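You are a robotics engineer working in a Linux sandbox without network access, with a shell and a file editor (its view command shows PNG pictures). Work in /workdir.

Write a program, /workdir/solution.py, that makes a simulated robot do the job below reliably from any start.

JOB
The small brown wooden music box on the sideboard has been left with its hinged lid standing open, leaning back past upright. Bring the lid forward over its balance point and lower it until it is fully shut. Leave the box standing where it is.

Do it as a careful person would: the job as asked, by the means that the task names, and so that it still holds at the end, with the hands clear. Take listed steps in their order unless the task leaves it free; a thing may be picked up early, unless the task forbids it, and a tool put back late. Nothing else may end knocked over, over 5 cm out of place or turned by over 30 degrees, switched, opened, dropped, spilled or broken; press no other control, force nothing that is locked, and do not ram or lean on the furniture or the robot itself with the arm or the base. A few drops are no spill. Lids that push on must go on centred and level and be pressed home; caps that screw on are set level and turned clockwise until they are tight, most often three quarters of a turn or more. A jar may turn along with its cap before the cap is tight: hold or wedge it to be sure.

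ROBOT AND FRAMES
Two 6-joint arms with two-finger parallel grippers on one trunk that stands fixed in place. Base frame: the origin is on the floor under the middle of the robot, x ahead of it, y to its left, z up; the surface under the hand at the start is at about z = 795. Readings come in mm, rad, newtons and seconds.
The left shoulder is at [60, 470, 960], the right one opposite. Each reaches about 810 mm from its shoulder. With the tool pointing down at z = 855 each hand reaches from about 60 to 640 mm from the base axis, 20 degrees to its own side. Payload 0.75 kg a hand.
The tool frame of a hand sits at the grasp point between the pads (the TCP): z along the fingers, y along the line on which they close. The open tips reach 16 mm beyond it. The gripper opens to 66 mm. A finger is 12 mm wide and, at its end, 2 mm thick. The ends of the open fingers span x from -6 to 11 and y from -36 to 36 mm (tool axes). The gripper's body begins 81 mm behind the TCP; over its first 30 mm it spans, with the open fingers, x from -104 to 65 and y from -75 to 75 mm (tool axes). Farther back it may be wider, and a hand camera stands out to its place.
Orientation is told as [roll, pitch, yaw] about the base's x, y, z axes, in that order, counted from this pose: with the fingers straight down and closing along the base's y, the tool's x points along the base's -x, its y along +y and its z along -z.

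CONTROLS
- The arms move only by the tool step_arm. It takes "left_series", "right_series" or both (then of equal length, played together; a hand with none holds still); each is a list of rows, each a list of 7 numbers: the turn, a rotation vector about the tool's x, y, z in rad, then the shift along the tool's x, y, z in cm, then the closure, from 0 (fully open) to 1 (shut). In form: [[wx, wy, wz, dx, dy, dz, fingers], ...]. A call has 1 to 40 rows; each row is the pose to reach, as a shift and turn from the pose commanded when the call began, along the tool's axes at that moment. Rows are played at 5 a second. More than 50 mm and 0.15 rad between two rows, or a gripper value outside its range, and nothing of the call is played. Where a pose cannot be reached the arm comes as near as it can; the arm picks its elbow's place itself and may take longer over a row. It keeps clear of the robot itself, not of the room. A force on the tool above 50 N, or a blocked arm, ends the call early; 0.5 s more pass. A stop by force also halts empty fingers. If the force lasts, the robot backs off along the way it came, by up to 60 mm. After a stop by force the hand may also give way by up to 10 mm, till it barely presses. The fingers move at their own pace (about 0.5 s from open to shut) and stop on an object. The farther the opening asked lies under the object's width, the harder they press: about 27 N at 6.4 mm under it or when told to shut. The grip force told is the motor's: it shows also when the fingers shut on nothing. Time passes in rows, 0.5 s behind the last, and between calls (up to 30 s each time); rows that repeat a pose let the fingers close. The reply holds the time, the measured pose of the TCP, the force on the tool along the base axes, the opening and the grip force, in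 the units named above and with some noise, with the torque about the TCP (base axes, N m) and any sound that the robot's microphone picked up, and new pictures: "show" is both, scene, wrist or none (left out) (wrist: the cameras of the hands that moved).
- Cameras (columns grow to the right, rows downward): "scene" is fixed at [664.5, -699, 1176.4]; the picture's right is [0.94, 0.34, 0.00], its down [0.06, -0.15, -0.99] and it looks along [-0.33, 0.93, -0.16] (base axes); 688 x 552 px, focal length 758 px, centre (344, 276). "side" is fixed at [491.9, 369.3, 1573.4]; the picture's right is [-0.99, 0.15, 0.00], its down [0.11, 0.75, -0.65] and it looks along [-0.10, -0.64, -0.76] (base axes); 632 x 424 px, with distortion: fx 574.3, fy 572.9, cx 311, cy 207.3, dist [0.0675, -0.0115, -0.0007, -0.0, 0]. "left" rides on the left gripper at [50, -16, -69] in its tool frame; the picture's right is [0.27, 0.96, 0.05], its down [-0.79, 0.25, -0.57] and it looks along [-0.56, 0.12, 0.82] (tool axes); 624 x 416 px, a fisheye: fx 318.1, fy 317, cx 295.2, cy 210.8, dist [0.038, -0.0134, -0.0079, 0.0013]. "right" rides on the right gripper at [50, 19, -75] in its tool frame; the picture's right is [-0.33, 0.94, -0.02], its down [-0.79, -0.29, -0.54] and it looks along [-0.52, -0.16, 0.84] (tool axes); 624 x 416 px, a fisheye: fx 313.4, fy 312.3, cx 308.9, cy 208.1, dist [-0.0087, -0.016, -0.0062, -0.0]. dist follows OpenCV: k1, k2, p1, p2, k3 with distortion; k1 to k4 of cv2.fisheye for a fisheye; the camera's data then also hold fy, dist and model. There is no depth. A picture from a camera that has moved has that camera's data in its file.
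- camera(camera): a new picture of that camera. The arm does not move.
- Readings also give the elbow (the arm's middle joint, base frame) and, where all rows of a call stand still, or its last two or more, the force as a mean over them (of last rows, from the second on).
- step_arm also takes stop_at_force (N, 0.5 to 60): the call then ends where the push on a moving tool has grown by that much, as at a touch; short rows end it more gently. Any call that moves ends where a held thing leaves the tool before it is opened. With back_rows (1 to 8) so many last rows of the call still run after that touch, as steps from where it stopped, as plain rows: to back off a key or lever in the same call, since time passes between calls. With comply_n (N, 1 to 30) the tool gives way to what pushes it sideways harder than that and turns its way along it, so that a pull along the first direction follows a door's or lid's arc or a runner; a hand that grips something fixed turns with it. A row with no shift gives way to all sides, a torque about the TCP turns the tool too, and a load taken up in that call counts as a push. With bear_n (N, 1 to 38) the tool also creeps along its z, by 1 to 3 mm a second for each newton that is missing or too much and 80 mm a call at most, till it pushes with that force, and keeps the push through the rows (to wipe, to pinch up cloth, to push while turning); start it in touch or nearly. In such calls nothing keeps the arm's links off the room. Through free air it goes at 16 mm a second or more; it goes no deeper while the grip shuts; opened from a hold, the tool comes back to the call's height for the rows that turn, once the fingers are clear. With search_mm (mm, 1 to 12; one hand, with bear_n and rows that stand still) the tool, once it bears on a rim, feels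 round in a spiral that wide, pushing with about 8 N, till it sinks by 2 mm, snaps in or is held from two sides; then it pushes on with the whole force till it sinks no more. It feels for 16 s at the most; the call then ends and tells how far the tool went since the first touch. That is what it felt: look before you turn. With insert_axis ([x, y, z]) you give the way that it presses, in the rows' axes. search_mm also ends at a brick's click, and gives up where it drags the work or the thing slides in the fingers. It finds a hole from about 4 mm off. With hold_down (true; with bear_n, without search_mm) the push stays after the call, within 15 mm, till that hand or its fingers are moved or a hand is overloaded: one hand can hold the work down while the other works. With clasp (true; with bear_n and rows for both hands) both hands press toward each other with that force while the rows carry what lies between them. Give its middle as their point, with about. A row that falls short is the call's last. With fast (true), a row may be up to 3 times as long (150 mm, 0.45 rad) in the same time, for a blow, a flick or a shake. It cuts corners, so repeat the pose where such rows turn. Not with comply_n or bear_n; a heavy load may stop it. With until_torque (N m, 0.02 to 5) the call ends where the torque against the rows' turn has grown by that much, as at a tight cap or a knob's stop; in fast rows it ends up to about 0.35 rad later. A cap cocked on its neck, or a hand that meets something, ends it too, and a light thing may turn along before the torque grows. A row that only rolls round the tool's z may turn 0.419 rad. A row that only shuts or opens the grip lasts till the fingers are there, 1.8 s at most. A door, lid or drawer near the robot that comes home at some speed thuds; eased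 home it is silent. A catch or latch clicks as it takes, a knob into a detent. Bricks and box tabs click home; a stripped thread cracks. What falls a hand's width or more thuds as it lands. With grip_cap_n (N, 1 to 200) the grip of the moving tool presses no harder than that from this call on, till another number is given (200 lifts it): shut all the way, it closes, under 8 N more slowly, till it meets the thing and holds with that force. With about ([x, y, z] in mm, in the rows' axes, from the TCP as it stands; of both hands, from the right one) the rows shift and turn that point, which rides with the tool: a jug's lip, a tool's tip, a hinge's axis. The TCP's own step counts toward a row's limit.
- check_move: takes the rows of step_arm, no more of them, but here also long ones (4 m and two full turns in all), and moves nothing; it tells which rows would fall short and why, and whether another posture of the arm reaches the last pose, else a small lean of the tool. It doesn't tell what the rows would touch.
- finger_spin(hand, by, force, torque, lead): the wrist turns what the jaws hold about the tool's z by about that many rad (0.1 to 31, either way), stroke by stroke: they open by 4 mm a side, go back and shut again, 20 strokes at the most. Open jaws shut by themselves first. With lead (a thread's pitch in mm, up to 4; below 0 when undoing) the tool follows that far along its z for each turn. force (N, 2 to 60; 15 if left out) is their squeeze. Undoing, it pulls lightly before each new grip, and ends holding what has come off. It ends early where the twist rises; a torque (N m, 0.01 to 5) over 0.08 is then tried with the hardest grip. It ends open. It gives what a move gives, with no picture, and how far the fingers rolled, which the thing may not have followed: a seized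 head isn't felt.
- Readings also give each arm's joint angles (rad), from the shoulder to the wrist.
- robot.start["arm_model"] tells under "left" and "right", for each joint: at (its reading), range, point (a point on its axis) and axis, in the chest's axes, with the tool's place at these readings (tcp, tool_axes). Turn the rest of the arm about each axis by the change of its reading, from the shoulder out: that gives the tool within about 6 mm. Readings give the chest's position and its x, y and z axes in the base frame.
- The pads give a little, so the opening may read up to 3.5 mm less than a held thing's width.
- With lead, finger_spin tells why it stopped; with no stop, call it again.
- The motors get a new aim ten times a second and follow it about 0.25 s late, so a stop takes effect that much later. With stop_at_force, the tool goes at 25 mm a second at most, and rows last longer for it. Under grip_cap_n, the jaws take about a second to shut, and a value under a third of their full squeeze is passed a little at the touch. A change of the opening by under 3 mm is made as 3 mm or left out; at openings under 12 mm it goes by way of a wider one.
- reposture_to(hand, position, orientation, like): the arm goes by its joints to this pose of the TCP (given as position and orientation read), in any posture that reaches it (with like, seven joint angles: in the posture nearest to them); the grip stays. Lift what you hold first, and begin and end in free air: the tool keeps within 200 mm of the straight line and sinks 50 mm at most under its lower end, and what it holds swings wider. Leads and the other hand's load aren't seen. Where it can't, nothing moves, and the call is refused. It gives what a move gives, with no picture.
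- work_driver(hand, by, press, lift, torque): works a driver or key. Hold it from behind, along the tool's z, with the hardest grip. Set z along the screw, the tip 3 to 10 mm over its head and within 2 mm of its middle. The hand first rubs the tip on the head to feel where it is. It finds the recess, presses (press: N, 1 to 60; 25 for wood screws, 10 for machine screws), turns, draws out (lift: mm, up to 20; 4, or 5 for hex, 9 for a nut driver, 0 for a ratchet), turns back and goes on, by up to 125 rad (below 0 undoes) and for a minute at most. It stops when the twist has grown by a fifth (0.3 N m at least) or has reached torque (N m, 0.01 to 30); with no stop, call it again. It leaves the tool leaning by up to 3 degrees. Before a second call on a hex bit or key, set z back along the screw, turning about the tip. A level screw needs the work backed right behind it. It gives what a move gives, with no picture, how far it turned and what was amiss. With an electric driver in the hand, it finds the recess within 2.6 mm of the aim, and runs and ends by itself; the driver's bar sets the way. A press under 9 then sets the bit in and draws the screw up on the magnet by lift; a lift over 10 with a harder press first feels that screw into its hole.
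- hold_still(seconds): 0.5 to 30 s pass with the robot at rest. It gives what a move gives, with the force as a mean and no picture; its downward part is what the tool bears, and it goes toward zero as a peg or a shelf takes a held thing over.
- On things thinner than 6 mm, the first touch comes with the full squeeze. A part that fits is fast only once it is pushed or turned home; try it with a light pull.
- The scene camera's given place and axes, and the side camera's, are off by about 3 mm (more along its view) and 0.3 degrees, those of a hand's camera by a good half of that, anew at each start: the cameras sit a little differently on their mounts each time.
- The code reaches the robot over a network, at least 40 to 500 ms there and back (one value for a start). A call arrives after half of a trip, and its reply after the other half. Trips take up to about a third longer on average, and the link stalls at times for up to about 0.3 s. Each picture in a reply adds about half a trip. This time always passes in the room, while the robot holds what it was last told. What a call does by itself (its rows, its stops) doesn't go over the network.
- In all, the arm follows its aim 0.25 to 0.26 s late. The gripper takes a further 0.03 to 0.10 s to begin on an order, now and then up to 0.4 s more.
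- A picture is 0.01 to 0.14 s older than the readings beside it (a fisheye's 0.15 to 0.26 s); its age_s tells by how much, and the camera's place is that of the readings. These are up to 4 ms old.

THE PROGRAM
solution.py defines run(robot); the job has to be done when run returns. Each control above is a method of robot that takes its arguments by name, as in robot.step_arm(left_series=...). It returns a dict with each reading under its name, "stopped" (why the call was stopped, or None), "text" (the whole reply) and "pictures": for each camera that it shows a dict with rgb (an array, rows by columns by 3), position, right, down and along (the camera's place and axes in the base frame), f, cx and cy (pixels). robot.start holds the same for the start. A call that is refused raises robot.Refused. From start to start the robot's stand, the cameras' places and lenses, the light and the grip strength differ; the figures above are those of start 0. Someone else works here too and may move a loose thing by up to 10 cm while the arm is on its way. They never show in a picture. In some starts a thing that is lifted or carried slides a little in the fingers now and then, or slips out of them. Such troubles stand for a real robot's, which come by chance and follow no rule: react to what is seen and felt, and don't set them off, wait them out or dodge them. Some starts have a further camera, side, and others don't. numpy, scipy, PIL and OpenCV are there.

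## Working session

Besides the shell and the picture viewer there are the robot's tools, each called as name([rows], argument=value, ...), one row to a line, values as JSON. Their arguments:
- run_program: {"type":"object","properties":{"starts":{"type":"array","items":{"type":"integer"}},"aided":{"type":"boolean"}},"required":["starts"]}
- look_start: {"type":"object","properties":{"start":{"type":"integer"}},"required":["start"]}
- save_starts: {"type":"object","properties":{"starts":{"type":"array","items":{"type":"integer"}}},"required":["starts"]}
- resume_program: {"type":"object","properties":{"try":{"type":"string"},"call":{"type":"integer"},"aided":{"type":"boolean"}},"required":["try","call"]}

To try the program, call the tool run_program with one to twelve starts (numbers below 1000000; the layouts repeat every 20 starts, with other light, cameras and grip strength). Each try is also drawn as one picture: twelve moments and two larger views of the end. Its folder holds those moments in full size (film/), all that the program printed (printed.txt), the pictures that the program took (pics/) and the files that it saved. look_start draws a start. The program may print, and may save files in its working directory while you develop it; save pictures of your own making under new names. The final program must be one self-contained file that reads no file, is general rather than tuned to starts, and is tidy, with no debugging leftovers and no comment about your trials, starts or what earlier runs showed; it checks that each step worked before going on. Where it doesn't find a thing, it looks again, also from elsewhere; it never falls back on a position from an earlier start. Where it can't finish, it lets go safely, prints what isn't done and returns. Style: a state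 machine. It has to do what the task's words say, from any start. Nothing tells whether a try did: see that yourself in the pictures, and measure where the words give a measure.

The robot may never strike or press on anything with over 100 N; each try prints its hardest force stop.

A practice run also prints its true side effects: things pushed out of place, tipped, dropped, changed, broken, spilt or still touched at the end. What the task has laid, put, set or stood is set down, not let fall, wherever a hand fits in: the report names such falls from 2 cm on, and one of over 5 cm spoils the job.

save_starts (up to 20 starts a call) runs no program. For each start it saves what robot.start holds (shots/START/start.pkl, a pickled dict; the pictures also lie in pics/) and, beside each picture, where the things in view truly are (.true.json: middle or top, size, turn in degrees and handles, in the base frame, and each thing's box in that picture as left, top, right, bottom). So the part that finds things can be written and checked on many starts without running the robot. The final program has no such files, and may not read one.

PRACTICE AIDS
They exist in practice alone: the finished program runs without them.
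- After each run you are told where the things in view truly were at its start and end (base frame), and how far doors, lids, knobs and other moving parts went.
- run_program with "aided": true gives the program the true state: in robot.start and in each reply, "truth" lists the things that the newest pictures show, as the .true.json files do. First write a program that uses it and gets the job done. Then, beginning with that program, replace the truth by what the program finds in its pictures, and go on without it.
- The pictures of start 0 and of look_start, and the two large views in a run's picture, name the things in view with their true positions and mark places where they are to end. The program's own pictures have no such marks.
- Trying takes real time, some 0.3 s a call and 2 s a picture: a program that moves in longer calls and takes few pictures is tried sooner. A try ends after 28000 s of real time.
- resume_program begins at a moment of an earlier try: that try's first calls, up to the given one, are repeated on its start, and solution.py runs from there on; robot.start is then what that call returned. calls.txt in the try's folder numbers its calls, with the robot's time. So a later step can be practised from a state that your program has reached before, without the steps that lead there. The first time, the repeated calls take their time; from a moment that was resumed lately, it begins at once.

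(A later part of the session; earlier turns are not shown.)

```bash
cd /workdir && cmp dev/final.py solution.py && wc solution.py && cat solution.py
```

```text
  671  3529 31073 solution.py
"""Shut the lid of the music box.

A model of the box is fitted to the pictures of all cameras. One hand then straddles the lid's top edge with open
fingers, and the rear finger draws the lid along its arc, eases it home and presses it lightly. The other hand watches.
"""
from contextlib import suppress
from dataclasses import dataclass
from enum import Enum, auto
from itertools import product
from typing import NamedTuple

import cv2
import numpy as np
from scipy import ndimage
from scipy.spatial.transform import Rotation

UP = np.array([0.0, 0.0, 1.0])

# The robot (mm, s).
SHOULDERS = {"left": np.array([60.0, 470.0, 960.0]), "right": np.array([60.0, -470.0, 960.0])}
EASY_REACH = 570.0  # from shoulder to wrist, with the elbow still bent
ROW_TIME = 0.2
ROW_TURN = 0.12
ROWS_PER_CALL = 40

# The hand, in tool axes (mm).
TOOL_DOWN = np.diag([-1.0, 1.0, -1.0])
WRIST = np.array([0.0, 0.0, -200.0])
GUNSIGHT = np.array([14.0, 0.0, 16.0])  # the hand's camera has a clear view past this point
TIP_REACH = 16.0
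TIP_SPREAD = 34.0
FINGER_HULL = np.array([[x, y, z] for xs, ys, z in (((-3, 7), (32, 37), 17), ((-28, 34), (32, 60), -50))
                        for x in xs for y in ys], float)

# The box (mm). Its size is only a first guess for the fit.
TYPICAL_SIZE = np.array([130.0, 90.0, 76.0])
LID_THICKNESS = 8.0
LID_OVERHANG_FRONT = 7.5
LID_OVERHANG_SIDE = 2.0
HINGE_GAP = 1.5

# The search (mm, rad).
VIEW_STANDOFF, VIEW_HEIGHT = 310.0, 340.0
LID_ANGLES = np.radians([0, 12, 30, 50, 72, 96])
SEARCH_SPACE = np.s_[240:780:20, -460:480:20, 680:1020:20]
SEARCH_AIMS = [np.array([500.0, y, 850.0]) for y in (0.0, 250.0, -250.0)]
OUTLINE_SPACING = 6.0
PLAINLY_SEEN, PARTLY_SEEN = 0.45, 0.3  # shares of the outline

# How far a camera may be from where it is said to be: turn (rad) and shift (mm).
FIXED_CAMERA_SPREAD = np.repeat([np.radians(0.3), 3.0], 3)
HAND_CAMERA_SPREAD = np.repeat([np.radians(3.0), 5.0], 3)
CORRECTED_CAMERA_SPREAD = np.repeat([np.radians(0.1), 0.5], 3)

# The stroke (mm, rad, mm/s, N).
FORK_ANGLE = np.radians(85)  # the fingers stay parallel to a lid at this angle
LEANS = np.radians(np.arange(10, 60, 5))
TOUCH_INSET = 30.0  # from the lid's free edge
TOUCH_ASIDE = 0.29  # share of the width from the lid's middle, where its knob is
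HOOK_GAP = 32.0
HOVER_HEIGHT = 65.0
LIFT_OFF = 55.0
TIPPED_ANGLE, HALFWAY_ANGLE, LOWERED_ANGLE = np.radians([62, 36, 15])
ARC_STEP = np.radians(5.5)
TRAVEL_SPEED, NEAR_SPEED, DRAW_SPEED, EASE_SPEED = 130.0, 40.0, 17.0, 1.0
EASE_STEP = 3.0
PRESS_FORCE = 11.0

# How far the lid may be seen from the angle expected: untouched, under the finger and shut.
LID_AT_REST, LID_IN_TOW, SHUT_ANGLE = np.radians([8, 24, 4.5])
# How far the box may be seen from its place (mm, rad) before the stroke is planned anew.
BOX_SHIFT, BOX_TURN = 12.0, np.radians(7)

MAX_SETBACKS = 6


class Setback(Exception):
    """A step did not work."""


class Pose(NamedTuple):
    position: np.ndarray
    axes: np.ndarray

    def shifted(self, shift):
        return Pose(self.position + shift, self.axes)


def tool_pose(reading, side):
    axes = Rotation.from_euler("xyz", reading[f"{side}_orientation"]).as_matrix() @ TOOL_DOWN
    return Pose(np.array(reading[f"{side}_position"], float), axes)


def unit(v):
    return v / np.linalg.norm(v, axis=-1, keepdims=True)


# ------------------------------------------------------------------------------------------------------------ the box

CUBE_CORNERS = np.array(list(product((0.0, 1.0), repeat=3)))


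class Box(NamedTuple):
    """The middle of the hinge, the heading of the box's back, its size and the lid's angle (0 is shut)."""
    x: float
    y: float
    z: float
    heading: float
    width: float
    depth: float
    height: float
    angle: float

    @classmethod
    def around(cls, middle, heading, size, angle):
        box = cls(0.0, 0.0, 0.0, heading, *size, angle)
        return cls(*(middle - box.middle), *box[3:])

    @property
    def hinge(self):
        return np.array(self[:3])

    @property
    def size(self):
        return np.array(self[4:7])

    @property
    def lid_length(self):
        return self.depth + LID_OVERHANG_FRONT

    @property
    def axis(self):
        """Along the hinge, toward the left as seen from the box's front."""
        return np.array([-np.sin(self.heading), np.cos(self.heading), 0.0])

    @property
    def middle(self):
        """About the middle of the box together with its open lid."""
        return self.hinge + 0.35 * self.depth * self.spoke(0.0)

    def spoke(self, angle):
        """From the hinge toward the free edge of a lid at that angle."""
        return np.array([-np.cos(self.heading) * np.cos(angle), -np.sin(self.heading) * np.cos(angle), np.sin(angle)])

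    def outward(self, angle):
        """Out of the top face of a lid at that angle."""
        return self.spoke(angle + np.pi / 2)

    def blocks(self):
        """Body and lid, each as a corner and its three edges."""
        front, spoke, lid_width = self.spoke(0.0), self.spoke(self.angle), self.width + 2 * LID_OVERHANG_SIDE
        body = np.array([self.width * self.axis, self.depth * front, -self.height * UP])
        lid = np.array([lid_width * self.axis, self.lid_length * spoke, LID_THICKNESS * self.outward(self.angle)])
        return ((self.hinge - body[0] / 2 + HINGE_GAP * (front - UP), body),
                (self.hinge - lid[0] / 2 + HINGE_GAP * spoke, lid))

    def outline(self, eye):
        """Points on the outline seen from the eye: their blocks, their places in them and their edges' directions."""
        blocks, parts, places, tangents = self.blocks(), [], [], []
        for part, (corner, edges) in enumerate(blocks):
            local_eye = np.linalg.solve(edges.T, eye - corner)
            facing = np.array([local_eye < 0, local_eye > 1])
            for k, a, b in product(range(3), (0, 1), (0, 1)):
                i, j = (k + 1) % 3, (k + 2) % 3
                if facing[a, i] == facing[b, j]:
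                    continue
                count = max(1, int(np.linalg.norm(edges[k]) / OUTLINE_SPACING))
                place = np.empty((count, 3))
                place[:, i], place[:, j], place[:, k] = a, b, (np.arange(count) + 0.5) / count
                place = place[~rays_meet(eye, corner + place @ edges, *blocks[1 - part])]
                parts += [part] * len(place)
                tangents += [unit(edges[k])] * len(place)
                places.append(place)
        return np.array(parts), np.vstack(places), np.array(tangents)

    def points(self, parts, places):
        body, lid = (corner + places @ edges for corner, edges in self.blocks())
        return np.where(parts[:, None] == 0, body, lid)


def rays_meet(eye, points, corner, edges, margin=3.0):
    """Whether the lines from the eye through the points pass through a block."""
    lengths, axes = np.linalg.norm(edges, axis=1), unit(edges)
    start, way = axes @ (eye - corner), (points - eye) @ axes.T + 1e-9
    low, high = (-margin - start) / way, (lengths + margin - start) / way
    return np.minimum(low, high).max(axis=1) < np.maximum(low, high).min(axis=1)


# ------------------------------------------------------------------------------------------------------------- seeing

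def sample(image, pixels):
    pixels = pixels.astype(np.float32)
    return cv2.remap(image, pixels[..., 0], pixels[..., 1], cv2.INTER_LINEAR, borderMode=cv2.BORDER_CONSTANT)


def wood_map(rgb):
    """How much each pixel looks like red-brown wood (0 to 1), free of colour cast. Glaring varnish counts half."""
    high, low = rgb.max(axis=2), rgb.min(axis=2)
    pale = (low > 0.7 * high) & (low > 60) & (high < 250)
    if pale.any():
        cast = np.median(rgb[pale] / high[pale][:, None], axis=0)
        rgb = rgb * cast.mean() / cast
    redness = (rgb[..., 0] - rgb[..., 1]) / (rgb[..., 0] + rgb[..., 1] + 20)
    return np.interp(redness, [0.015, 0.06, 0.2], [0, 0.5, 1]).astype(np.float32)


class View:
    """One picture. An 'error' is a turn about the view's pivot and a shift: it takes true places to read ones."""

    def __init__(self, name, picture, reading):
        self.name = name
        self.position = np.array(picture["position"], float)
        self.axes = np.array([picture["right"], picture["down"], picture["along"]], float)
        self.focal = np.array([picture["f"], picture.get("fy", picture["f"])])
        self.centre = np.array([picture["cx"], picture["cy"]])
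        self.fisheye = picture.get("model") == "fisheye"
        self.dist = picture.get("dist", np.zeros(5))
        self.rgb = cv2.GaussianBlur(np.asarray(picture["rgb"], np.float32), (0, 0), 0.7)
        self.free = np.ones(self.rgb.shape[:2], np.float32)
        self.pivot, self.spread = self.position, FIXED_CAMERA_SPREAD
        if name in SHOULDERS:
            self.pivot, tool = tool_pose(reading, name)
            self.spread = HAND_CAMERA_SPREAD
            for mirror in (1, -1):
                finger = self.project(self.pivot + (FINGER_HULL * [1, mirror, 1]) @ tool.T)
                cv2.fillConvexPoly(self.free, cv2.convexHull(finger.round().astype(np.int32)), 0)
        self.wood = wood_map(self.rgb) * self.free

    def eye(self, error):
        return self.pivot + (self.position - self.pivot - error[3:]) @ cv2.Rodrigues(error[:3])[0]

    def correct(self, error):
        """Takes a known error out of the camera's place."""
        self.position, self.axes = self.eye(error), self.axes @ cv2.Rodrigues(error[:3])[0]
        self.pivot, self.spread = self.position, CORRECTED_CAMERA_SPREAD

    def project(self, points, error=None):
        if error is not None:
            points = self.pivot + (points - self.pivot) @ cv2.Rodrigues(error[:3])[0].T + error[3:]
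        local = (points - self.position) @ self.axes.T
        off_axis = np.hypot(local[:, 0], local[:, 1])[:, None] + 1e-9
        way, angle = local[:, :2] / off_axis, np.arctan2(off_axis, local[:, 2:])
        if self.fisheye:
            radius, terms = angle, self.dist[:4]
        else:
            radius, terms = np.tan(np.minimum(angle, 1.2)), [self.dist[0], self.dist[1], self.dist[4]]
        bend = 1 + sum(k * np.minimum(radius, 1.2) ** (2 * n + 2) for n, k in enumerate(terms))
        return self.centre + self.focal * way * radius * bend

    def lump_score(self, points):
        """How much each point looks like the middle of a wooden lump of the box's size."""
        table = cv2.integral(self.wood)
        pixels = self.project(points)
        half = 0.42 * TYPICAL_SIZE[0] * self.focal[0] / np.linalg.norm(points - self.position, axis=1)

        def wood_within(reach):
            (x0, y0), (x1, y1) = (np.clip(pixels + sign * reach[:, None], 0, self.wood.shape[::-1]).astype(int).T
                                  for sign in (-1, 1))
            return table[y1, x1] - table[y0, x1] - table[y1, x0] + table[y0, x0]

        inner = wood_within(half)
        return np.maximum(inner - (wood_within(2 * half) - inner) / 3, 0) / (2 * half) ** 2

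    def align(self, box):
        """Slides the box's silhouette as far as the camera may be off. Gives the best match and its error."""
        shapes = [self.project(corner + CUBE_CORNERS @ edges) for corner, edges in box.blocks()]
        low, high = np.vstack(shapes).min(axis=0), np.vstack(shapes).max(axis=0)
        cell, rim = (high - low).max() / 40, 5
        sight = box.middle - self.position
        spread = self.focal[0] * (self.spread[0] + 20 / np.linalg.norm(sight)) / cell
        play = int(2.5 * spread) + 1
        solid = np.zeros((41 + 2 * rim, 41 + 2 * rim), np.float32)
        for shape in shapes:
            cv2.fillConvexPoly(solid, cv2.convexHull(((shape - low) / cell + rim).round().astype(np.int32)), 1)
        grown = cv2.dilate(solid, cv2.getStructuringElement(cv2.MORPH_ELLIPSE, (2 * rim + 1, 2 * rim + 1)))
        steps = (np.arange(len(solid) + 2 * play) - rim - play) * cell
        patch = sample(self.wood, low + np.dstack(np.meshgrid(steps, steps)))
        shifts = np.dstack(np.meshgrid(*[np.arange(-play, play + 1)] * 2))
        match = cv2.matchTemplate(patch, 2 * solid - grown, cv2.TM_CCORR) / solid.sum()
        match = match - 0.02 * (shifts ** 2).sum(axis=2) / spread ** 2
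        best = np.unravel_index(match.argmax(), match.shape)
        turn = np.cross(unit(sight), (shifts[best] * cell / self.focal) @ self.axes[:2])
        return match[best], np.r_[turn, np.cross(turn, self.pivot - self.position)]

    def find_edges(self, box, error, reach):
        """Seeks the wood's border across the model's outline, up to reach pixels away."""
        parts, places, tangents = box.outline(self.eye(error))
        points = box.points(parts, places)
        pixels = self.project(points, error)
        normals = unit(self.project(points + tangents, error) - pixels)[:, ::-1] * [1, -1]
        inside = self.project(box.points(parts, np.full_like(places, 0.5)), error)
        normals *= np.sign(((pixels - inside) * normals).sum(axis=1, keepdims=True))
        steps = np.arange(-reach - 4, reach + 4.1, 0.5)
        lines = pixels[:, None] + steps[:, None] * normals[:, None]
        free = ndimage.minimum_filter1d(sample(self.free, lines), 13, axis=1) > 0.99
        drop = ndimage.correlate1d(sample(self.wood, lines), np.repeat([1, 0, -1], [6, 3, 6]) / 6, axis=1)
        drop *= free & (np.abs(steps) <= reach)
        contrast = np.linalg.norm(np.gradient(sample(self.rgb, lines), axis=1), axis=2)
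        rough = (drop * (1 - 0.4 * np.abs(steps) / reach)).argmax(axis=1)
        weights = contrast ** 4 * (np.abs(steps - steps[rough, None]) <= 2) + 1e-9
        offsets = weights @ steps / weights.sum(axis=1)
        found = drop[np.arange(len(rough)), rough] > 0.3
        targets = pixels + offsets[:, None] * normals
        agreement = np.sum(found * np.exp(-(offsets / 2) ** 2)) / len(parts)
        length = OUTLINE_SPACING * len(parts) / (2 * box.size.sum())
        return Edges(parts[found], places[found], targets[found], normals[found], agreement, length)


class Edges(NamedTuple):
    """Outline points with the pixels found for them."""
    parts: np.ndarray
    places: np.ndarray
    targets: np.ndarray
    normals: np.ndarray
    agreement: float  # the share of the outline that lies on such pixels
    length: float  # of the whole outline, against the box's size

    @property
    def evidence(self):
        """A longer outline explains more, so that an open box's body does not pass for a shut box."""
        return self.agreement * self.length ** 0.7

    def misses(self, view, values):
        pixels = view.project(Box(*values[:8]).points(self.parts, self.places), values[8:])
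        return ((pixels - self.targets) * self.normals).sum(axis=1)


@dataclass
class Sighting:
    box: Box
    errors: dict
    agreement: dict
    score: float

    def witnesses(self, share):
        """How many cameras show more than that share of the outline."""
< truncated lines 339-358 >
...ses(view, values[own])
                rates = np.array([found.misses(view, values[own] + 1e-4 * way) - misses for way in np.eye(14)]) / 1e-4
                weighted = rates * 0.5 / (1 + (misses / (0.3 * reach)) ** 2)
                curvature[np.ix_(own, own)] += weighted @ rates.T
                slope[own] += weighted @ misses
            values = values - np.linalg.solve(curvature, slope)
            values[4:8] = np.clip(values[4:8], [*0.6 * size, -0.03], [*1.5 * size, 2.2])
    box = Box(*values[:8])
    errors = {view.name: error for view, error in zip(views, values[8:].reshape(-1, 6))}
    edges = {view.name: view.find_edges(box, errors[view.name], 3) for view in views}
    strain = (values - expected) @ prior @ (values - expected)
    score = sum(found.evidence for found in edges.values()) - 0.005 * strain
    return Sighting(box, errors, {name: found.agreement for name, found in edges.items()}, score)


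def fit(views, guesses, known_size=None):
    """Refines the guess whose silhouette matches best."""
    aligned = [(box, *zip(*(view.align(box) for view in views))) for box in guesses]
    box, _, errors = max(aligned, key=lambda entry: sum(entry[1]))
    return refine(views, box, errors, known_size)


def locate(views, angles):
    """Tries boxes with their lids at these angles, turned every way, at the likeliest places in front of the robot."""
    grid = np.moveaxis(np.mgrid[SEARCH_SPACE], 0, -1).astype(float)
    lumps = sum(view.lump_score(grid.reshape(-1, 3)) for view in views).reshape(grid.shape[:3])
    peaks = lumps == ndimage.maximum_filter(lumps, 5)
    middles = grid[peaks][np.argsort(-lumps[peaks])[:5]]
    groups = [[Box.around(middle, heading, TYPICAL_SIZE, angle) for middle, heading in product(middles, headings)]
              for headings in np.radians(np.arange(-180, 180, 15)).reshape(-1, 2) for angle in angles]
    best = sorted((fit(views, guesses) for guesses in groups), key=lambda sighting: sighting.score)[-3:]
    return max(best + [fit(views, [sighting.box]) for sighting in best], key=lambda sighting: sighting.score)


def track(views, box):
    """Finds a known box again near its place, with the lid at any angle. In a close call the box's own angle wins."""
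    sightings = [fit(views, [box._replace(angle=angle)], box.size) for angle in (box.angle, *LID_ANGLES)]
    return max(sightings, key=lambda sighting: sighting.score - min((sighting.box.angle - box.angle) ** 2, 0.25))


# ------------------------------------------------------------------------------------------------------------- moving

class Arm:
    """Moves one hand, always with open fingers."""

    def __init__(self, robot, side):
        self.robot, self.side, self.shoulder = robot, side, SHOULDERS[side]
        self.reading = robot.start
        self.command = self.pose
        self.trim = np.zeros(3)
        eye = np.array(robot.start["pictures"][side]["position"], float)
        self.camera = (eye - self.pose.position) @ self.pose.axes
        self.safe_eye_height = eye[2]

    @property
    def pose(self):
        return tool_pose(self.reading, self.side)

    @property
    def upward_force(self):
        return self.reading[f"{self.side}_ft_force"][2]

    @property
    def soft_up(self):
        """Upward around the shoulder. The arm gives that way, so a push along it drags nothing sideways."""
        outward = unit(self.pose.position - self.shoulder)
        return unit(UP - outward * outward[2])

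    def stretch(self, pose):
        return np.linalg.norm(pose.position + pose.axes @ WRIST - self.shoulder)

    def series(self, poses):
        position, axes = self.command
        rows = [np.r_[Rotation.from_matrix(axes.T @ pose.axes).as_rotvec(), (pose.position - position) @ axes / 10, 0]
                for pose in poses]
        return {f"{self.side}_series": np.array(rows).tolist()}

    def can_reach(self, poses):
        return "every row is in reach" in self.robot.check_move(**self.series(poses))["text"]

    def move(self, goal, speed):
        """Goes straight to the goal and comes to rest."""
        position, axes = self.command
        shift, turn = goal.position - position, Rotation.from_matrix(axes.T @ goal.axes).as_rotvec()
        count = max(1, round(np.linalg.norm(shift) / (speed * ROW_TIME)), np.ceil(np.linalg.norm(turn) / ROW_TURN))
        poses = [Pose(position + share * shift, axes @ Rotation.from_rotvec(share * turn).as_matrix())
                 for share in np.arange(1, count + 1) / count] + [goal]
        for first in range(0, len(poses), ROWS_PER_CALL):
            part = poses[first:first + ROWS_PER_CALL]
            self.reading = self.robot.step_arm(**self.series(part))
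            self.command = part[-1]
            if self.reading["stopped"] or "out of reach" in self.reading["text"]:
                self.command = self.pose
                raise Setback(f"the {self.side} arm stopped short: {self.reading['stopped'] or 'out of reach'}")

    def guide(self, goal, speed):
        """Like move, but learns from step to step how far the soft joints sag. Gives what is left of the way."""
        self.move(goal.shifted(self.trim), speed)
        rest = goal.position - self.pose.position
        self.trim = np.clip(self.trim + 0.8 * rest, -28, 28)
        return rest

    def look_at(self, target):
        """Aims the hand's camera at the target from well above, on the arm's own side and within easy reach."""
        level = (target - self.shoulder) * [1, 1, 0]
        for outreach in np.linspace(max(np.linalg.norm(level) - VIEW_STANDOFF, 200), 200, 15):
            eye = self.shoulder + outreach * unit(level)
            eye[2] = np.clip(target[2] + VIEW_HEIGHT, self.safe_eye_height, self.safe_eye_height + 120)
            turn, _ = Rotation.align_vectors([unit(target - eye), np.cross(UP, unit(level))],
                                             [unit(GUNSIGHT - self.camera), [0, 1, 0]], weights=[1000, 1])
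            pose = Pose(eye - turn.apply(self.camera), turn.as_matrix())
            if self.stretch(pose) < EASY_REACH:
                break
        self.move(pose, TRAVEL_SPEED)


class Fork(NamedTuple):
    """An open hand astride the lid, beside the knob, leaning along the hinge toward its own side."""
    arm: Arm
    box: Box
    lean: float

    def pose(self, angle, gap=0.0):
        """Puts the rear fingertip that far off the top face of a lid at that angle."""
        box = self.box
        aside = box.axis * np.sign(box.axis[1] * self.arm.shoulder[1])
        x = np.cos(self.lean) * aside - np.sin(self.lean) * box.spoke(FORK_ANGLE)
        z = -np.sin(self.lean) * aside - np.cos(self.lean) * box.spoke(FORK_ANGLE)
        tip = (box.hinge + (box.lid_length - TOUCH_INSET) * box.spoke(angle)
               + (LID_THICKNESS + gap) * box.outward(angle) + TOUCH_ASIDE * box.width * aside)
        return Pose(tip - TIP_REACH * z - TIP_SPREAD * box.outward(FORK_ANGLE), np.c_[x, np.cross(z, x), z])

    @property
    def first_angle(self):
        return max(self.box.angle, LOWERED_ANGLE)

    def hook_pose(self, height):
        return self.pose(self.first_angle, HOOK_GAP).shifted(height * UP)

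    @property
    def path(self):
        return [self.hook_pose(HOVER_HEIGHT), self.hook_pose(0), *map(self.pose, np.linspace(self.first_angle, 0, 6))]

    @property
    def effort(self):
        """Ranks forks: within easy reach first, then as upright as may be, to stay above the things around."""
        stretch = max(map(self.arm.stretch, self.path))
        return max(stretch, EASY_REACH), self.lean, stretch


# ------------------------------------------------------------------------------------------------------------ the job

class State(Enum):
    SURVEY = auto()
    HOVER = auto()
    HOOK = auto()
    TIP = auto()
    LOWER = auto()
    EASE = auto()
    VERIFY = auto()
    BACK_OFF = auto()
    GIVE_UP = auto()
    DONE = auto()
    NOT_DONE = auto()


class Job:
    """Each state is a method of the same name that gives the next state, or raises Setback."""

    def __init__(self, robot):
        self.robot = robot
        self.arms = {side: Arm(robot, side) for side in SHOULDERS}
        self.cameras = list(robot.start["pictures"])
        views = [View(name, picture, robot.start) for name, picture in robot.start["pictures"].items()]
        self.aim = locate(views, LID_ANGLES[-1:]).box.middle
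        self.sighting = self.fork = self.fork_angle = self.lid_angle = None
        self.hand_near = self.lid_touched = self.pressed_home = False

    def run(self):
        state, setbacks = State.SURVEY, 0
        while state not in (State.DONE, State.NOT_DONE):
            try:
                state = getattr(self, state.name.lower())()
            except (Setback, self.robot.Refused) as setback:
                print(f"{state.name}: {setback}")
                setbacks += 1
                state = State.BACK_OFF if setbacks < MAX_SETBACKS else State.GIVE_UP
        print("Done: the lid is shut." if state is State.DONE else "Not done: the lid could not be seen to be shut.")

    def survey(self):
        """Finds the box with all cameras; if need be, from other places too."""
        angles = LID_ANGLES if self.lid_touched else LID_ANGLES[-1:]
        for aim in [self.aim, *SEARCH_AIMS]:
            for _ in range(2):
                for arm in self.arms.values():
                    arm.look_at(aim)
                views = [self.view(name) for name in self.cameras]
                sighting = locate(views, angles)
                box = sighting.box
                if sighting.witnesses(PLAINLY_SEEN) >= 2 and np.linalg.norm(box.middle - aim) < 60:
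                    print(f"The box is at {box.middle.round()}, its lid at {np.degrees(box.angle):.0f} degrees.")
                    self.sighting, self.aim = sighting, box.middle
                    return State.DONE if self.pressed_home and box.angle < SHUT_ANGLE else State.HOVER
                aim = box.middle
        print("The music box was not found.")
        return State.GIVE_UP

    def hover(self):
        """Brings the better placed hand over the lid."""
        forks = [Fork(arm, self.sighting.box, lean) for arm, lean in product(self.arms.values(), LEANS)]
        forks.sort(key=lambda fork: fork.effort)
        self.fork = next((fork for fork in forks if fork.arm.can_reach(fork.path)), None)
        if self.fork is None:
            raise Setback("neither hand reaches the lid")
        self.hand_near, self.pressed_home = True, False
        self.fork.arm.move(self.fork.hook_pose(HOVER_HEIGHT), TRAVEL_SPEED)
        self.expect_lid(self.fork.box.angle, LID_AT_REST)
        return State.HOOK

    def hook(self):
        """Lowers the open fingers on both sides of the lid."""
        arm = self.fork.arm
        arm.trim = np.zeros(3)
        for height in np.linspace(HOVER_HEIGHT, 0, 9):
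            rest = arm.guide(self.fork.hook_pose(height), NEAR_SPEED)
            if rest[2] < -4 and arm.upward_force > PRESS_FORCE:
                raise Setback("the fingers met something on their way down")
        self.expect_lid(self.fork.box.angle, LID_AT_REST)
        return State.TIP

    def tip(self):
        """Brings the lid forward over its balance point."""
        self.lid_touched, self.fork_angle = True, self.fork.first_angle
        for gap in np.linspace(HOOK_GAP, 0, 7)[1:]:
            self.fork.arm.guide(self.fork.pose(self.fork_angle, gap), DRAW_SPEED)
        self.draw_lid(TIPPED_ANGLE)
        return State.LOWER

    def lower(self):
        """Lowers the lid until it is nearly shut."""
        self.draw_lid(HALFWAY_ANGLE)
        self.draw_lid(LOWERED_ANGLE)
        return State.EASE

    def ease(self):
        """Creeps down until the lid, lying on the box, holds the finger up."""
        arm, shut_height = self.fork.arm, self.fork.pose(0.0).position[2]
        down, heights = -arm.soft_up, [np.inf] * 3 + [arm.pose.position[2]]
        while heights[-1] > shut_height - 25:
            arm.move(arm.command.shifted(EASE_STEP * down), EASE_SPEED)
            heights.append(arm.pose.position[2])
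            pressing = heights[-3] - heights[-1] < 1 and arm.upward_force > PRESS_FORCE
            if pressing or heights[-5] - heights[-1] < 1.5:
                self.pressed_home = True
                return State.VERIFY
        raise Setback("the finger did not feel the lid come home")

    def verify(self):
        """Takes the hand away and looks whether the lid stays shut."""
        self.withdraw()
        self.expect_lid(0.0, SHUT_ANGLE)
        return State.DONE

    def back_off(self):
        self.withdraw()
        return State.SURVEY

    def give_up(self):
        with suppress(Setback, self.robot.Refused):
            self.withdraw()
        return State.NOT_DONE

    def view(self, name):
        reading = self.arms[name].reading if name in self.arms else None
        return View(name, self.robot.camera(camera=name)["pictures"][name], reading)

    def expect_lid(self, angle, tolerance):
        """Checks, with the cameras that have not moved, that the box is in its place and the lid at that angle."""
        views = [self.view(name) for name in self.cameras if name != self.fork.arm.side]
        for view in views:
            view.correct(self.sighting.errors[view.name])
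        expected = self.sighting.box._replace(angle=angle)
        now = track(views, expected)
        if not now.witnesses(PARTLY_SEEN):
            raise Setback("the box is no longer seen where it was")
        shift, turn = np.linalg.norm((now.box.hinge - expected.hinge)[:2]), abs(now.box.heading - expected.heading)
        if shift > BOX_SHIFT or turn > BOX_TURN:
            raise Setback("the box has moved")
        if abs(now.box.angle - angle) > tolerance:
            raise Setback(f"the lid is at {np.degrees(now.box.angle):.0f} degrees, not at {np.degrees(angle):.0f}")
        self.lid_angle = now.box.angle

    def draw_lid(self, angle):
        """Draws the lid along its arc down to that angle; the hand stops earlier if the lid was seen to run ahead."""
        if self.lid_angle <= angle:
            return
        goal = angle + max(self.fork_angle - self.lid_angle, 0)
        while self.fork_angle > goal:
            self.fork_angle = max(self.fork_angle - ARC_STEP, goal)
            self.fork.arm.guide(self.fork.pose(self.fork_angle), DRAW_SPEED)
        self.expect_lid(angle, LID_IN_TOW)

    def withdraw(self):
        """Lifts the working hand off the lid and takes it back to where it watches from."""
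        if not self.hand_near:
            return
        arm, above = self.fork.arm, self.fork.hook_pose(HOVER_HEIGHT)
        lift = np.clip(above.position[2] - arm.command.position[2], 0, LIFT_OFF)
        arm.move(arm.command.shifted(lift * arm.soft_up), NEAR_SPEED)
        arm.move(above, TRAVEL_SPEED)
        arm.look_at(self.aim)
        self.hand_near = False


def run(robot):
    Job(robot).run()
```

run_program(starts=[300,301,302,303,304,305,306,307,308,309])

```text
start 300: the program ran to its end; ended at 115 s after 74 calls; force stops 0; side effects: none; picture: runs/013_start300/film.png
truly, at the start (base frame, mm): music box lid middle [566.0, -66.0, 927.0], turned to 100.0 degrees (shut 0.0, open 100.0); music box crank middle [491.0, -143.0, 824.0], turned to 0.0 degrees (shut 0.0, open 360.0); music box drum middle [525.0, -51.0, 847.0], turned to 0.0 degrees (shut 0.0, open 360.0); music box middle [509.0, -45.0, 835.0], turned -111.0 degrees; framed print middle [620.0, 316.0, 901.0], turned -59.0 degrees; east sideboard drawer middle [466.0, -100.0, 677.0], slid to 0.0 (shut 0.0, open 297.0)
truly, at the end (base frame, mm): music box lid middle [505.0, -43.0, 882.0], turned to -0.0 degrees (shut 0.0, open 100.0); music box crank middle [491.0, -143.0, 824.0], turned to -0.0 degrees (shut 0.0, open 360.0); framed print middle [620.0, 316.0, 901.0], turned -59.0 degrees; music box middle [509.0, -45.0, 835.0], turned -111.0 degrees
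truly, parts that move: music box lid turns from 0 (shut) to 100 (open) degrees: 100 at the start, -0 to 100 on the way, -0 at the end; music box crank turns from 0 (shut) to 360 (open) degrees: 0 at the start, 0 to 0 on the way, -0 at the end; music box drum turns from 0 (shut) to 360 (open) degrees: 0 at the start, 0 to 0 on the way, -0 at the end; east sideboard drawer slides from 0 (shut) to 297 (open) mm: 0 at the start, 0 to 0 on the way, 0 at the end
The box is at [526. -53. 877.], its lid at 100 degrees.
Done: the lid is shut.

start 301: the program ran to its end; ended at 108 s after 71 calls; force stops 0; side effects: none; picture: runs/013_start301/film.png
truly, at the start (base frame, mm): music box lid middle [539.0, 41.0, 846.0], turned to 100.0 degrees (shut 0.0, open 100.0); music box crank middle [469.0, -32.0, 751.0], turned to 0.0 degrees (shut 0.0, open 360.0); music box drum middle [500.0, 54.0, 772.0], turned to 0.0 degrees (shut 0.0, open 360.0); music box middle [485.0, 60.0, 762.0], turned -110.0 degrees; east sideboard drawer middle [449.0, 4.0, 618.0], slid to 0.0 (shut 0.0, open 270.0); framed print middle [523.0, 405.0, 821.0], turned -47.0 degrees
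truly, at the end (base frame, mm): music box lid middle [481.0, 61.0, 804.0], turned to -0.0 degrees (shut 0.0, open 100.0); music box crank middle [469.0, -32.0, 751.0], turned to -0.0 degrees (shut 0.0, open 360.0); framed print middle [523.0, 405.0, 821.0], turned -47.0 degrees; music box middle [485.0, 60.0, 762.0], turned -110.0 degrees
truly, parts that move: music box lid turns from 0 (shut) to 100 (open) degrees: 100 at the start, 0 to 100 on the way, -0 at the end; music box crank turns from 0 (shut) to 360 (open) degrees: 0 at the start, 0 to 0 on the way, -0 at the end; music box drum turns from 0 (shut) to 360 (open) degrees: 0 at the start, -0.1 to 0 on the way, -0.1 at the end; east sideboard drawer slides from 0 (shut) to 270 (open) mm: 0 at the start, 0 to 0 on the way, 0 at the end
The box is at [499.  54. 797.], its lid at 99 degrees.
Done: the lid is shut.

start 302: the program ran to its end; ended at 96 s after 68 calls; force stops 0; side effects: none; picture: runs/013_start302/film.png
truly, at the start (base frame, mm): music box lid middle [485.0, -51.0, 944.0], turned to 100.0 degrees (shut 0.0, open 100.0); music box crank middle [372.0, -67.0, 838.0], turned to -0.0 degrees (shut 0.0, open 360.0); music box drum middle [461.0, -12.0, 862.0], turned to 0.0 degrees (shut 0.0, open 360.0); music box middle [451.0, 3.0, 850.0], turned -148.0 degrees; east sideboard drawer middle [421.0, -43.0, 692.0], slid to 0.0 (shut 0.0, open 299.0); framed print middle [581.0, 358.0, 917.0], turned -114.0 degrees; juice bottle middle [671.0, 139.0, 941.0], turned 30.0 degrees
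truly, at the end (base frame, mm): music box lid middle [449.0, 7.0, 897.0], turned to -0.0 degrees (shut 0.0, open 100.0); music box crank middle [372.0, -67.0, 838.0], turned to 0.0 degrees (shut 0.0, open 360.0); music box middle [451.0, 3.0, 850.0], turned -148.0 degrees; framed print middle [581.0, 358.0, 917.0], turned -114.0 degrees; juice bottle middle [671.0, 139.0, 941.0], turned 30.0 degrees
truly, parts that move: music box lid turns from 0 (shut) to 100 (open) degrees: 100 at the start, -0 to 100 on the way, -0 at the end; music box crank turns from 0 (shut) to 360 (open) degrees: -0 at the start, -0 to -0 on the way, 0 at the end; music box drum turns from 0 (shut) to 360 (open) degrees: 0 at the start, 0 to 0.3 on the way, 0.3 at the end; east sideboard drawer slides from 0 (shut) to 299 (open) mm: 0 at the start, 0 to 0 on the way, 0 at the end
The box is at [460.  -9. 894.], its lid at 100 degrees.
Done: the lid is shut.

start 303: the program ran to its end; ended at 122 s after 71 calls; force stops 0; side effects: none; picture: runs/013_start303/film.png
truly, at the start (base frame, mm): music box lid middle [550.0, -66.0, 947.0], turned to 92.9 degrees (shut 0.0, open 100.0); music box drum middle [529.0, -35.0, 864.0], turned to 0.0 degrees (shut 0.0, open 360.0); music box middle [518.0, -20.0, 853.0], turned -145.0 degrees; framed print middle [645.0, 345.0, 921.0], turned -35.0 degrees
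truly, at the end (base frame, mm): music box lid middle [516.0, -16.0, 899.0], turned to -0.0 degrees (shut 0.0, open 100.0); music box crank middle [446.0, -92.0, 842.0], turned to -0.0 degrees (shut 0.0, open 360.0); music box middle [518.0, -20.0, 853.0], turned -145.0 degrees; framed print middle [645.0, 345.0, 921.0], turned -35.0 degrees
truly, parts that move: music box lid turns from 0 (shut) to 100 (open) degrees: 92.9 at the start, -0 to 92.9 on the way, -0 at the end; music box drum turns from 0 (shut) to 360 (open) degrees: 0 at the start, 0 to 0 on the way, -0 at the end; music box crank turns from 0 (shut) to 360 (open) degrees: -0 at the start, -0 to -0 on the way, -0 at the end; east sideboard drawer slides from 0 (shut) to 300 (open) mm: 0 at the start, 0 to 0 on the way, 0 at the end
The box is at [528. -29. 896.], its lid at 94 degrees.
Done: the lid is shut.

start 304: the program ran to its end; ended at 94 s after 68 calls; force stops 0; side effects: none; picture: runs/013_start304/film.png
truly, at the start (base frame, mm): music box lid middle [491.0, -43.0, 847.0], turned to 93.0 degrees (shut 0.0, open 100.0); music box crank middle [419.0, -105.0, 753.0], turned to -0.0 degrees (shut 0.0, open 360.0); music box drum middle [461.0, -27.0, 773.0], turned to 0.0 degrees (shut 0.0, open 360.0); music box middle [447.0, -19.0, 763.0], turned -118.0 degrees; framed print middle [538.0, 297.0, 822.0], turned -50.0 degrees; lid middle [614.0, -309.0, 821.0], turned 110.0 degrees; blueberry jam jar middle [614.0, -309.0, 775.0], turned 110.0 degrees; east sideboard drawer middle [413.0, -72.0, 620.0], slid to 0.0 (shut 0.0, open 268.0)
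truly, at the end (base frame, mm): music box lid middle [444.0, -17.0, 805.0], turned to -0.0 degrees (shut 0.0, open 100.0); framed print middle [538.0, 297.0, 822.0], turned -50.0 degrees; music box crank middle [419.0, -105.0, 753.0], turned to -0.0 degrees (shut 0.0, open 360.0); music box middle [447.0, -19.0, 763.0], turned -118.0 degrees; lid middle [614.0, -309.0, 821.0], turned 110.0 degrees
truly, parts that move: music box lid turns from 0 (shut) to 100 (open) degrees: 93 at the start, 0 to 93 on the way, -0 at the end; music box crank turns from 0 (shut) to 360 (open) degrees: -0 at the start, -0 to -0 on the way, -0 at the end; music box drum turns from 0 (shut) to 360 (open) degrees: 0 at the start, 0 to 0 on the way, -0 at the end; east sideboard drawer slides from 0 (shut) to 268 (open) mm: 0 at the start, 0 to 0 on the way, 0 at the end
The box is at [457. -27. 802.], its lid at 93 degrees.
Done: the lid is shut.

start 305: the program ran to its end; ended at 103 s after 67 calls; force stops 0; side effects: none; picture: runs/013_start305/film.png
truly, at the start (base frame, mm): music box lid middle [510.0, 60.0, 836.0], turned to 100.0 degrees (shut 0.0, open 100.0); framed print middle [510.0, 349.0, 814.0], turned -79.0 degrees; music box drum middle [480.0, 36.0, 765.0], turned to 0.0 degrees (shut 0.0, open 360.0); music box middle [467.0, 26.0, 755.0], turned -52.0 degrees; music box crank middle [534.0, -33.0, 745.0], turned to 0.0 degrees (shut 0.0, open 360.0); preserve jar lid middle [646.0, -262.0, 806.0], turned 78.0 degrees; preserve jar middle [646.0, -262.0, 765.0], turned 78.0 degrees; east sideboard drawer middle [438.0, -28.0, 615.0], slid to 0.0 (shut 0.0, open 266.0)
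truly, at the end (base frame, mm): music box lid middle [464.0, 24.0, 796.0], turned to -0.0 degrees (shut 0.0, open 100.0); framed print middle [510.0, 349.0, 814.0], turned -79.0 degrees; music box drum middle [480.0, 36.0, 765.0], turned to -0.0 degrees (shut 0.0, open 360.0); music box middle [467.0, 26.0, 755.0], turned -52.0 degrees; music box crank middle [534.0, -33.0, 745.0], turned to 0.0 degrees (shut 0.0, open 360.0); preserve jar lid middle [646.0, -262.0, 806.0], turned 78.0 degrees
truly, parts that move: music box lid turns from 0 (shut) to 100 (open) degrees: 100 at the start, -0 to 100 on the way, -0 at the end; music box drum turns from 0 (shut) to 360 (open) degrees: 0 at the start, 0 to 0 on the way, -0 at the end; music box crank turns from 0 (shut) to 360 (open) degrees: 0 at the start, 0 to 0 on the way, 0 at the end; east sideboard drawer slides from 0 (shut) to 266 (open) mm: 0 at the start, 0 to 0 on the way, 0 at the end
The box is at [476.  36. 791.], its lid at 100 degrees.
Done: the lid is shut.

start 306: the program ran to its end; ended at 82 s after 65 calls; force stops 0; side effects: none; picture: runs/013_start306/film.png
truly, at the start (base frame, mm): music box lid middle [543.0, -40.0, 908.0], turned to 100.0 degrees (shut 0.0, open 100.0); music box crank middle [444.0, -86.0, 807.0], turned to 0.0 degrees (shut 0.0, open 360.0); music box drum middle [510.0, -11.0, 829.0], turned to 0.0 degrees (shut 0.0, open 360.0); music box middle [497.0, 1.0, 819.0], turned -131.0 degrees; framed print middle [571.0, 357.0, 884.0], turned -137.0 degrees; preserve jar lid middle [655.0, -158.0, 896.0], turned 48.0 degrees; preserve jar lid middle [674.0, 162.0, 896.0], turned 142.0 degrees; preserve jar middle [655.0, -158.0, 841.0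], turned 48.0 degrees; preserve jar middle [674.0, 162.0, 841.0], turned 142.0 degrees; east sideboard drawer middle [454.0, -41.0, 668.0], slid to 0.0 (shut 0.0, open 288.0)
truly, at the end (base frame, mm): music box lid middle [494.0, 4.0, 862.0], turned to -0.0 degrees (shut 0.0, open 100.0); music box crank middle [444.0, -86.0, 807.0], turned to 0.0 degrees (shut 0.0, open 360.0); preserve jar lid middle [655.0, -158.0, 896.0], turned 48.0 degrees; framed print middle [571.0, 357.0, 884.0], turned -137.0 degrees; music box middle [497.0, 1.0, 819.0], turned -131.0 degrees; preserve jar lid middle [674.0, 162.0, 896.0], turned 142.0 degrees; preserve jar middle [655.0, -158.0, 841.0], turned 48.0 degrees; preserve jar middle [674.0, 162.0, 841.0], turned 142.0 degrees
truly, parts that move: music box lid turns from 0 (shut) to 100 (open) degrees: 100 at the start, -0 to 100 on the way, -0 at the end; music box crank turns from 0 (shut) to 360 (open) degrees: 0 at the start, 0 to 0 on the way, 0 at the end; music box drum turns from 0 (shut) to 360 (open) degrees: 0 at the start, 0 to 0 on the way, 0 at the end; east sideboard drawer slides from 0 (shut) to 288 (open) mm: 0 at the start, 0 to 0 on the way, 0 at the end
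The box is at [510.  -6. 854.], its lid at 99 degrees.
Done: the lid is shut.

start 307: the program ran to its end; ended at 131 s after 74 calls; force stops 0; side effects: none; picture: runs/013_start307/film.png
truly, at the start (base frame, mm): music box lid middle [498.0, -52.0, 831.0], turned to 100.0 degrees (shut 0.0, open 100.0); music box crank middle [433.0, -126.0, 739.0], turned to 0.0 degrees (shut 0.0, open 360.0); framed print middle [527.0, 290.0, 810.0], turned -38.0 degrees; music box drum middle [460.0, -40.0, 759.0], turned to 0.0 degrees (shut 0.0, open 360.0); music box middle [445.0, -35.0, 749.0], turned -107.0 degrees; east sideboard drawer middle [401.0, -74.0, 609.0], slid to 0.0 (shut 0.0, open 268.0)
truly, at the end (base frame, mm): music box lid middle [441.0, -34.0, 789.0], turned to -0.0 degrees (shut 0.0, open 100.0); framed print middle [527.0, 290.0, 810.0], turned -38.0 degrees; music box crank middle [433.0, -126.0, 739.0], turned to -0.0 degrees (shut 0.0, open 360.0); music box middle [445.0, -35.0, 749.0], turned -107.0 degrees
truly, parts that move: music box lid turns from 0 (shut) to 100 (open) degrees: 100 at the start, -0 to 100 on the way, -0 at the end; music box crank turns from 0 (shut) to 360 (open) degrees: 0 at the start, 0 to 0 on the way, -0 at the end; music box drum turns from 0 (shut) to 360 (open) degrees: 0 at the start, -0.2 to 0 on the way, -0.2 at the end; east sideboard drawer slides from 0 (shut) to 268 (open) mm: 0 at the start, 0 to 0 on the way, 0 at the end
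The box is at [457. -40. 787.], its lid at 100 degrees.
Done: the lid is shut.

start 308: the program ran to its end; ended at 87 s after 66 calls; force stops 0; side effects: none; picture: runs/013_start308/film.png
truly, at the start (base frame, mm): music box lid middle [540.0, 91.0, 905.0], turned to 100.0 degrees (shut 0.0, open 100.0); music box drum middle [511.0, 59.0, 825.0], turned to -0.0 degrees (shut 0.0, open 360.0); music box middle [499.0, 47.0, 814.0], turned -43.0 degrees; framed print middle [550.0, 439.0, 877.0], turned -123.0 degrees; music box crank middle [582.0, -8.0, 802.0], turned to -0.0 degrees (shut 0.0, open 360.0); preserve jar lid middle [678.0, 158.0, 889.0], turned 92.0 degrees; preserve jar lid middle [665.0, -153.0, 889.0], turned 2.0 degrees
truly, at the end (base frame, mm): music box lid middle [495.0, 43.0, 860.0], turned to -0.0 degrees (shut 0.0, open 100.0); music box drum middle [510.0, 59.0, 825.0], turned to -0.0 degrees (shut 0.0, open 360.0); preserve jar lid middle [665.0, -153.0, 889.0], turned 2.0 degrees; framed print middle [550.0, 439.0, 877.0], turned -123.0 degrees; music box middle [498.0, 46.0, 814.0], turned -42.0 degrees; preserve jar lid middle [678.0, 158.0, 889.0], turned 92.0 degrees; music box crank middle [582.0, -7.0, 802.0], turned to 0.0 degrees (shut 0.0, open 360.0); preserve jar middle [665.0, -153.0, 833.0], turned 2.0 degrees
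truly, parts that move: music box lid turns from 0 (shut) to 100 (open) degrees: 100 at the start, -0 to 100 on the way, -0 at the end; music box drum turns from 0 (shut) to 360 (open) degrees: -0 at the start, -0 to -0 on the way, -0 at the end; music box crank turns from 0 (shut) to 360 (open) degrees: -0 at the start, -0 to -0 on the way, 0 at the end; east sideboard drawer slides from 0 (shut) to 291 (open) mm: 0 at the start, 0 to 0 on the way, 0 at the end
The box is at [510.  59. 853.], its lid at 99 degrees.
Done: the lid is shut.

start 309: the program ran to its end; ended at 121 s after 72 calls; force stops 0; side effects: none; picture: runs/013_start309/film.png
truly, at the start (base frame, mm): music box lid middle [524.0, -58.0, 920.0], turned to 92.9 degrees (shut 0.0, open 100.0); music box crank middle [450.0, -131.0, 818.0], turned to -0.0 degrees (shut 0.0, open 360.0); music box drum middle [491.0, -43.0, 840.0], turned to 0.0 degrees (shut 0.0, open 360.0); washing-up liquid middle [650.0, -244.0, 907.0], turned -39.0 degrees; music box middle [475.0, -35.0, 829.0], turned -115.0 degrees; framed print middle [557.0, 325.0, 894.0], turned -47.0 degrees; juice bottle middle [665.0, 88.0, 918.0], turned 151.0 degrees; east sideboard drawer middle [432.0, -80.0, 674.0], slid to 0.0 (shut 0.0, open 292.0)
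truly, at the end (base frame, mm): music box lid middle [471.0, -34.0, 874.0], turned to -0.0 degrees (shut 0.0, open 100.0); framed print middle [557.0, 325.0, 894.0], turned -47.0 degrees; music box crank middle [450.0, -131.0, 818.0], turned to -0.0 degrees (shut 0.0, open 360.0); music box middle [475.0, -35.0, 829.0], turned -115.0 degrees; juice bottle middle [665.0, 88.0, 918.0], turned 151.0 degrees; washing-up liquid middle [650.0, -244.0, 907.0], turned -39.0 degrees
truly, parts that move: music box lid turns from 0 (shut) to 100 (open) degrees: 92.9 at the start, -0 to 92.9 on the way, -0 at the end; music box crank turns from 0 (shut) to 360 (open) degrees: -0 at the start, -0 to -0 on the way, -0 at the end; music box drum turns from 0 (shut) to 360 (open) degrees: 0 at the start, 0 to 0 on the way, 0 at the end; east sideboard drawer slides from 0 (shut) to 292 (open) mm: 0 at the start, 0 to 0 on the way, 0 at the end
The box is at [488. -45. 869.], its lid at 93 degrees.
Done: the lid is shut.
```

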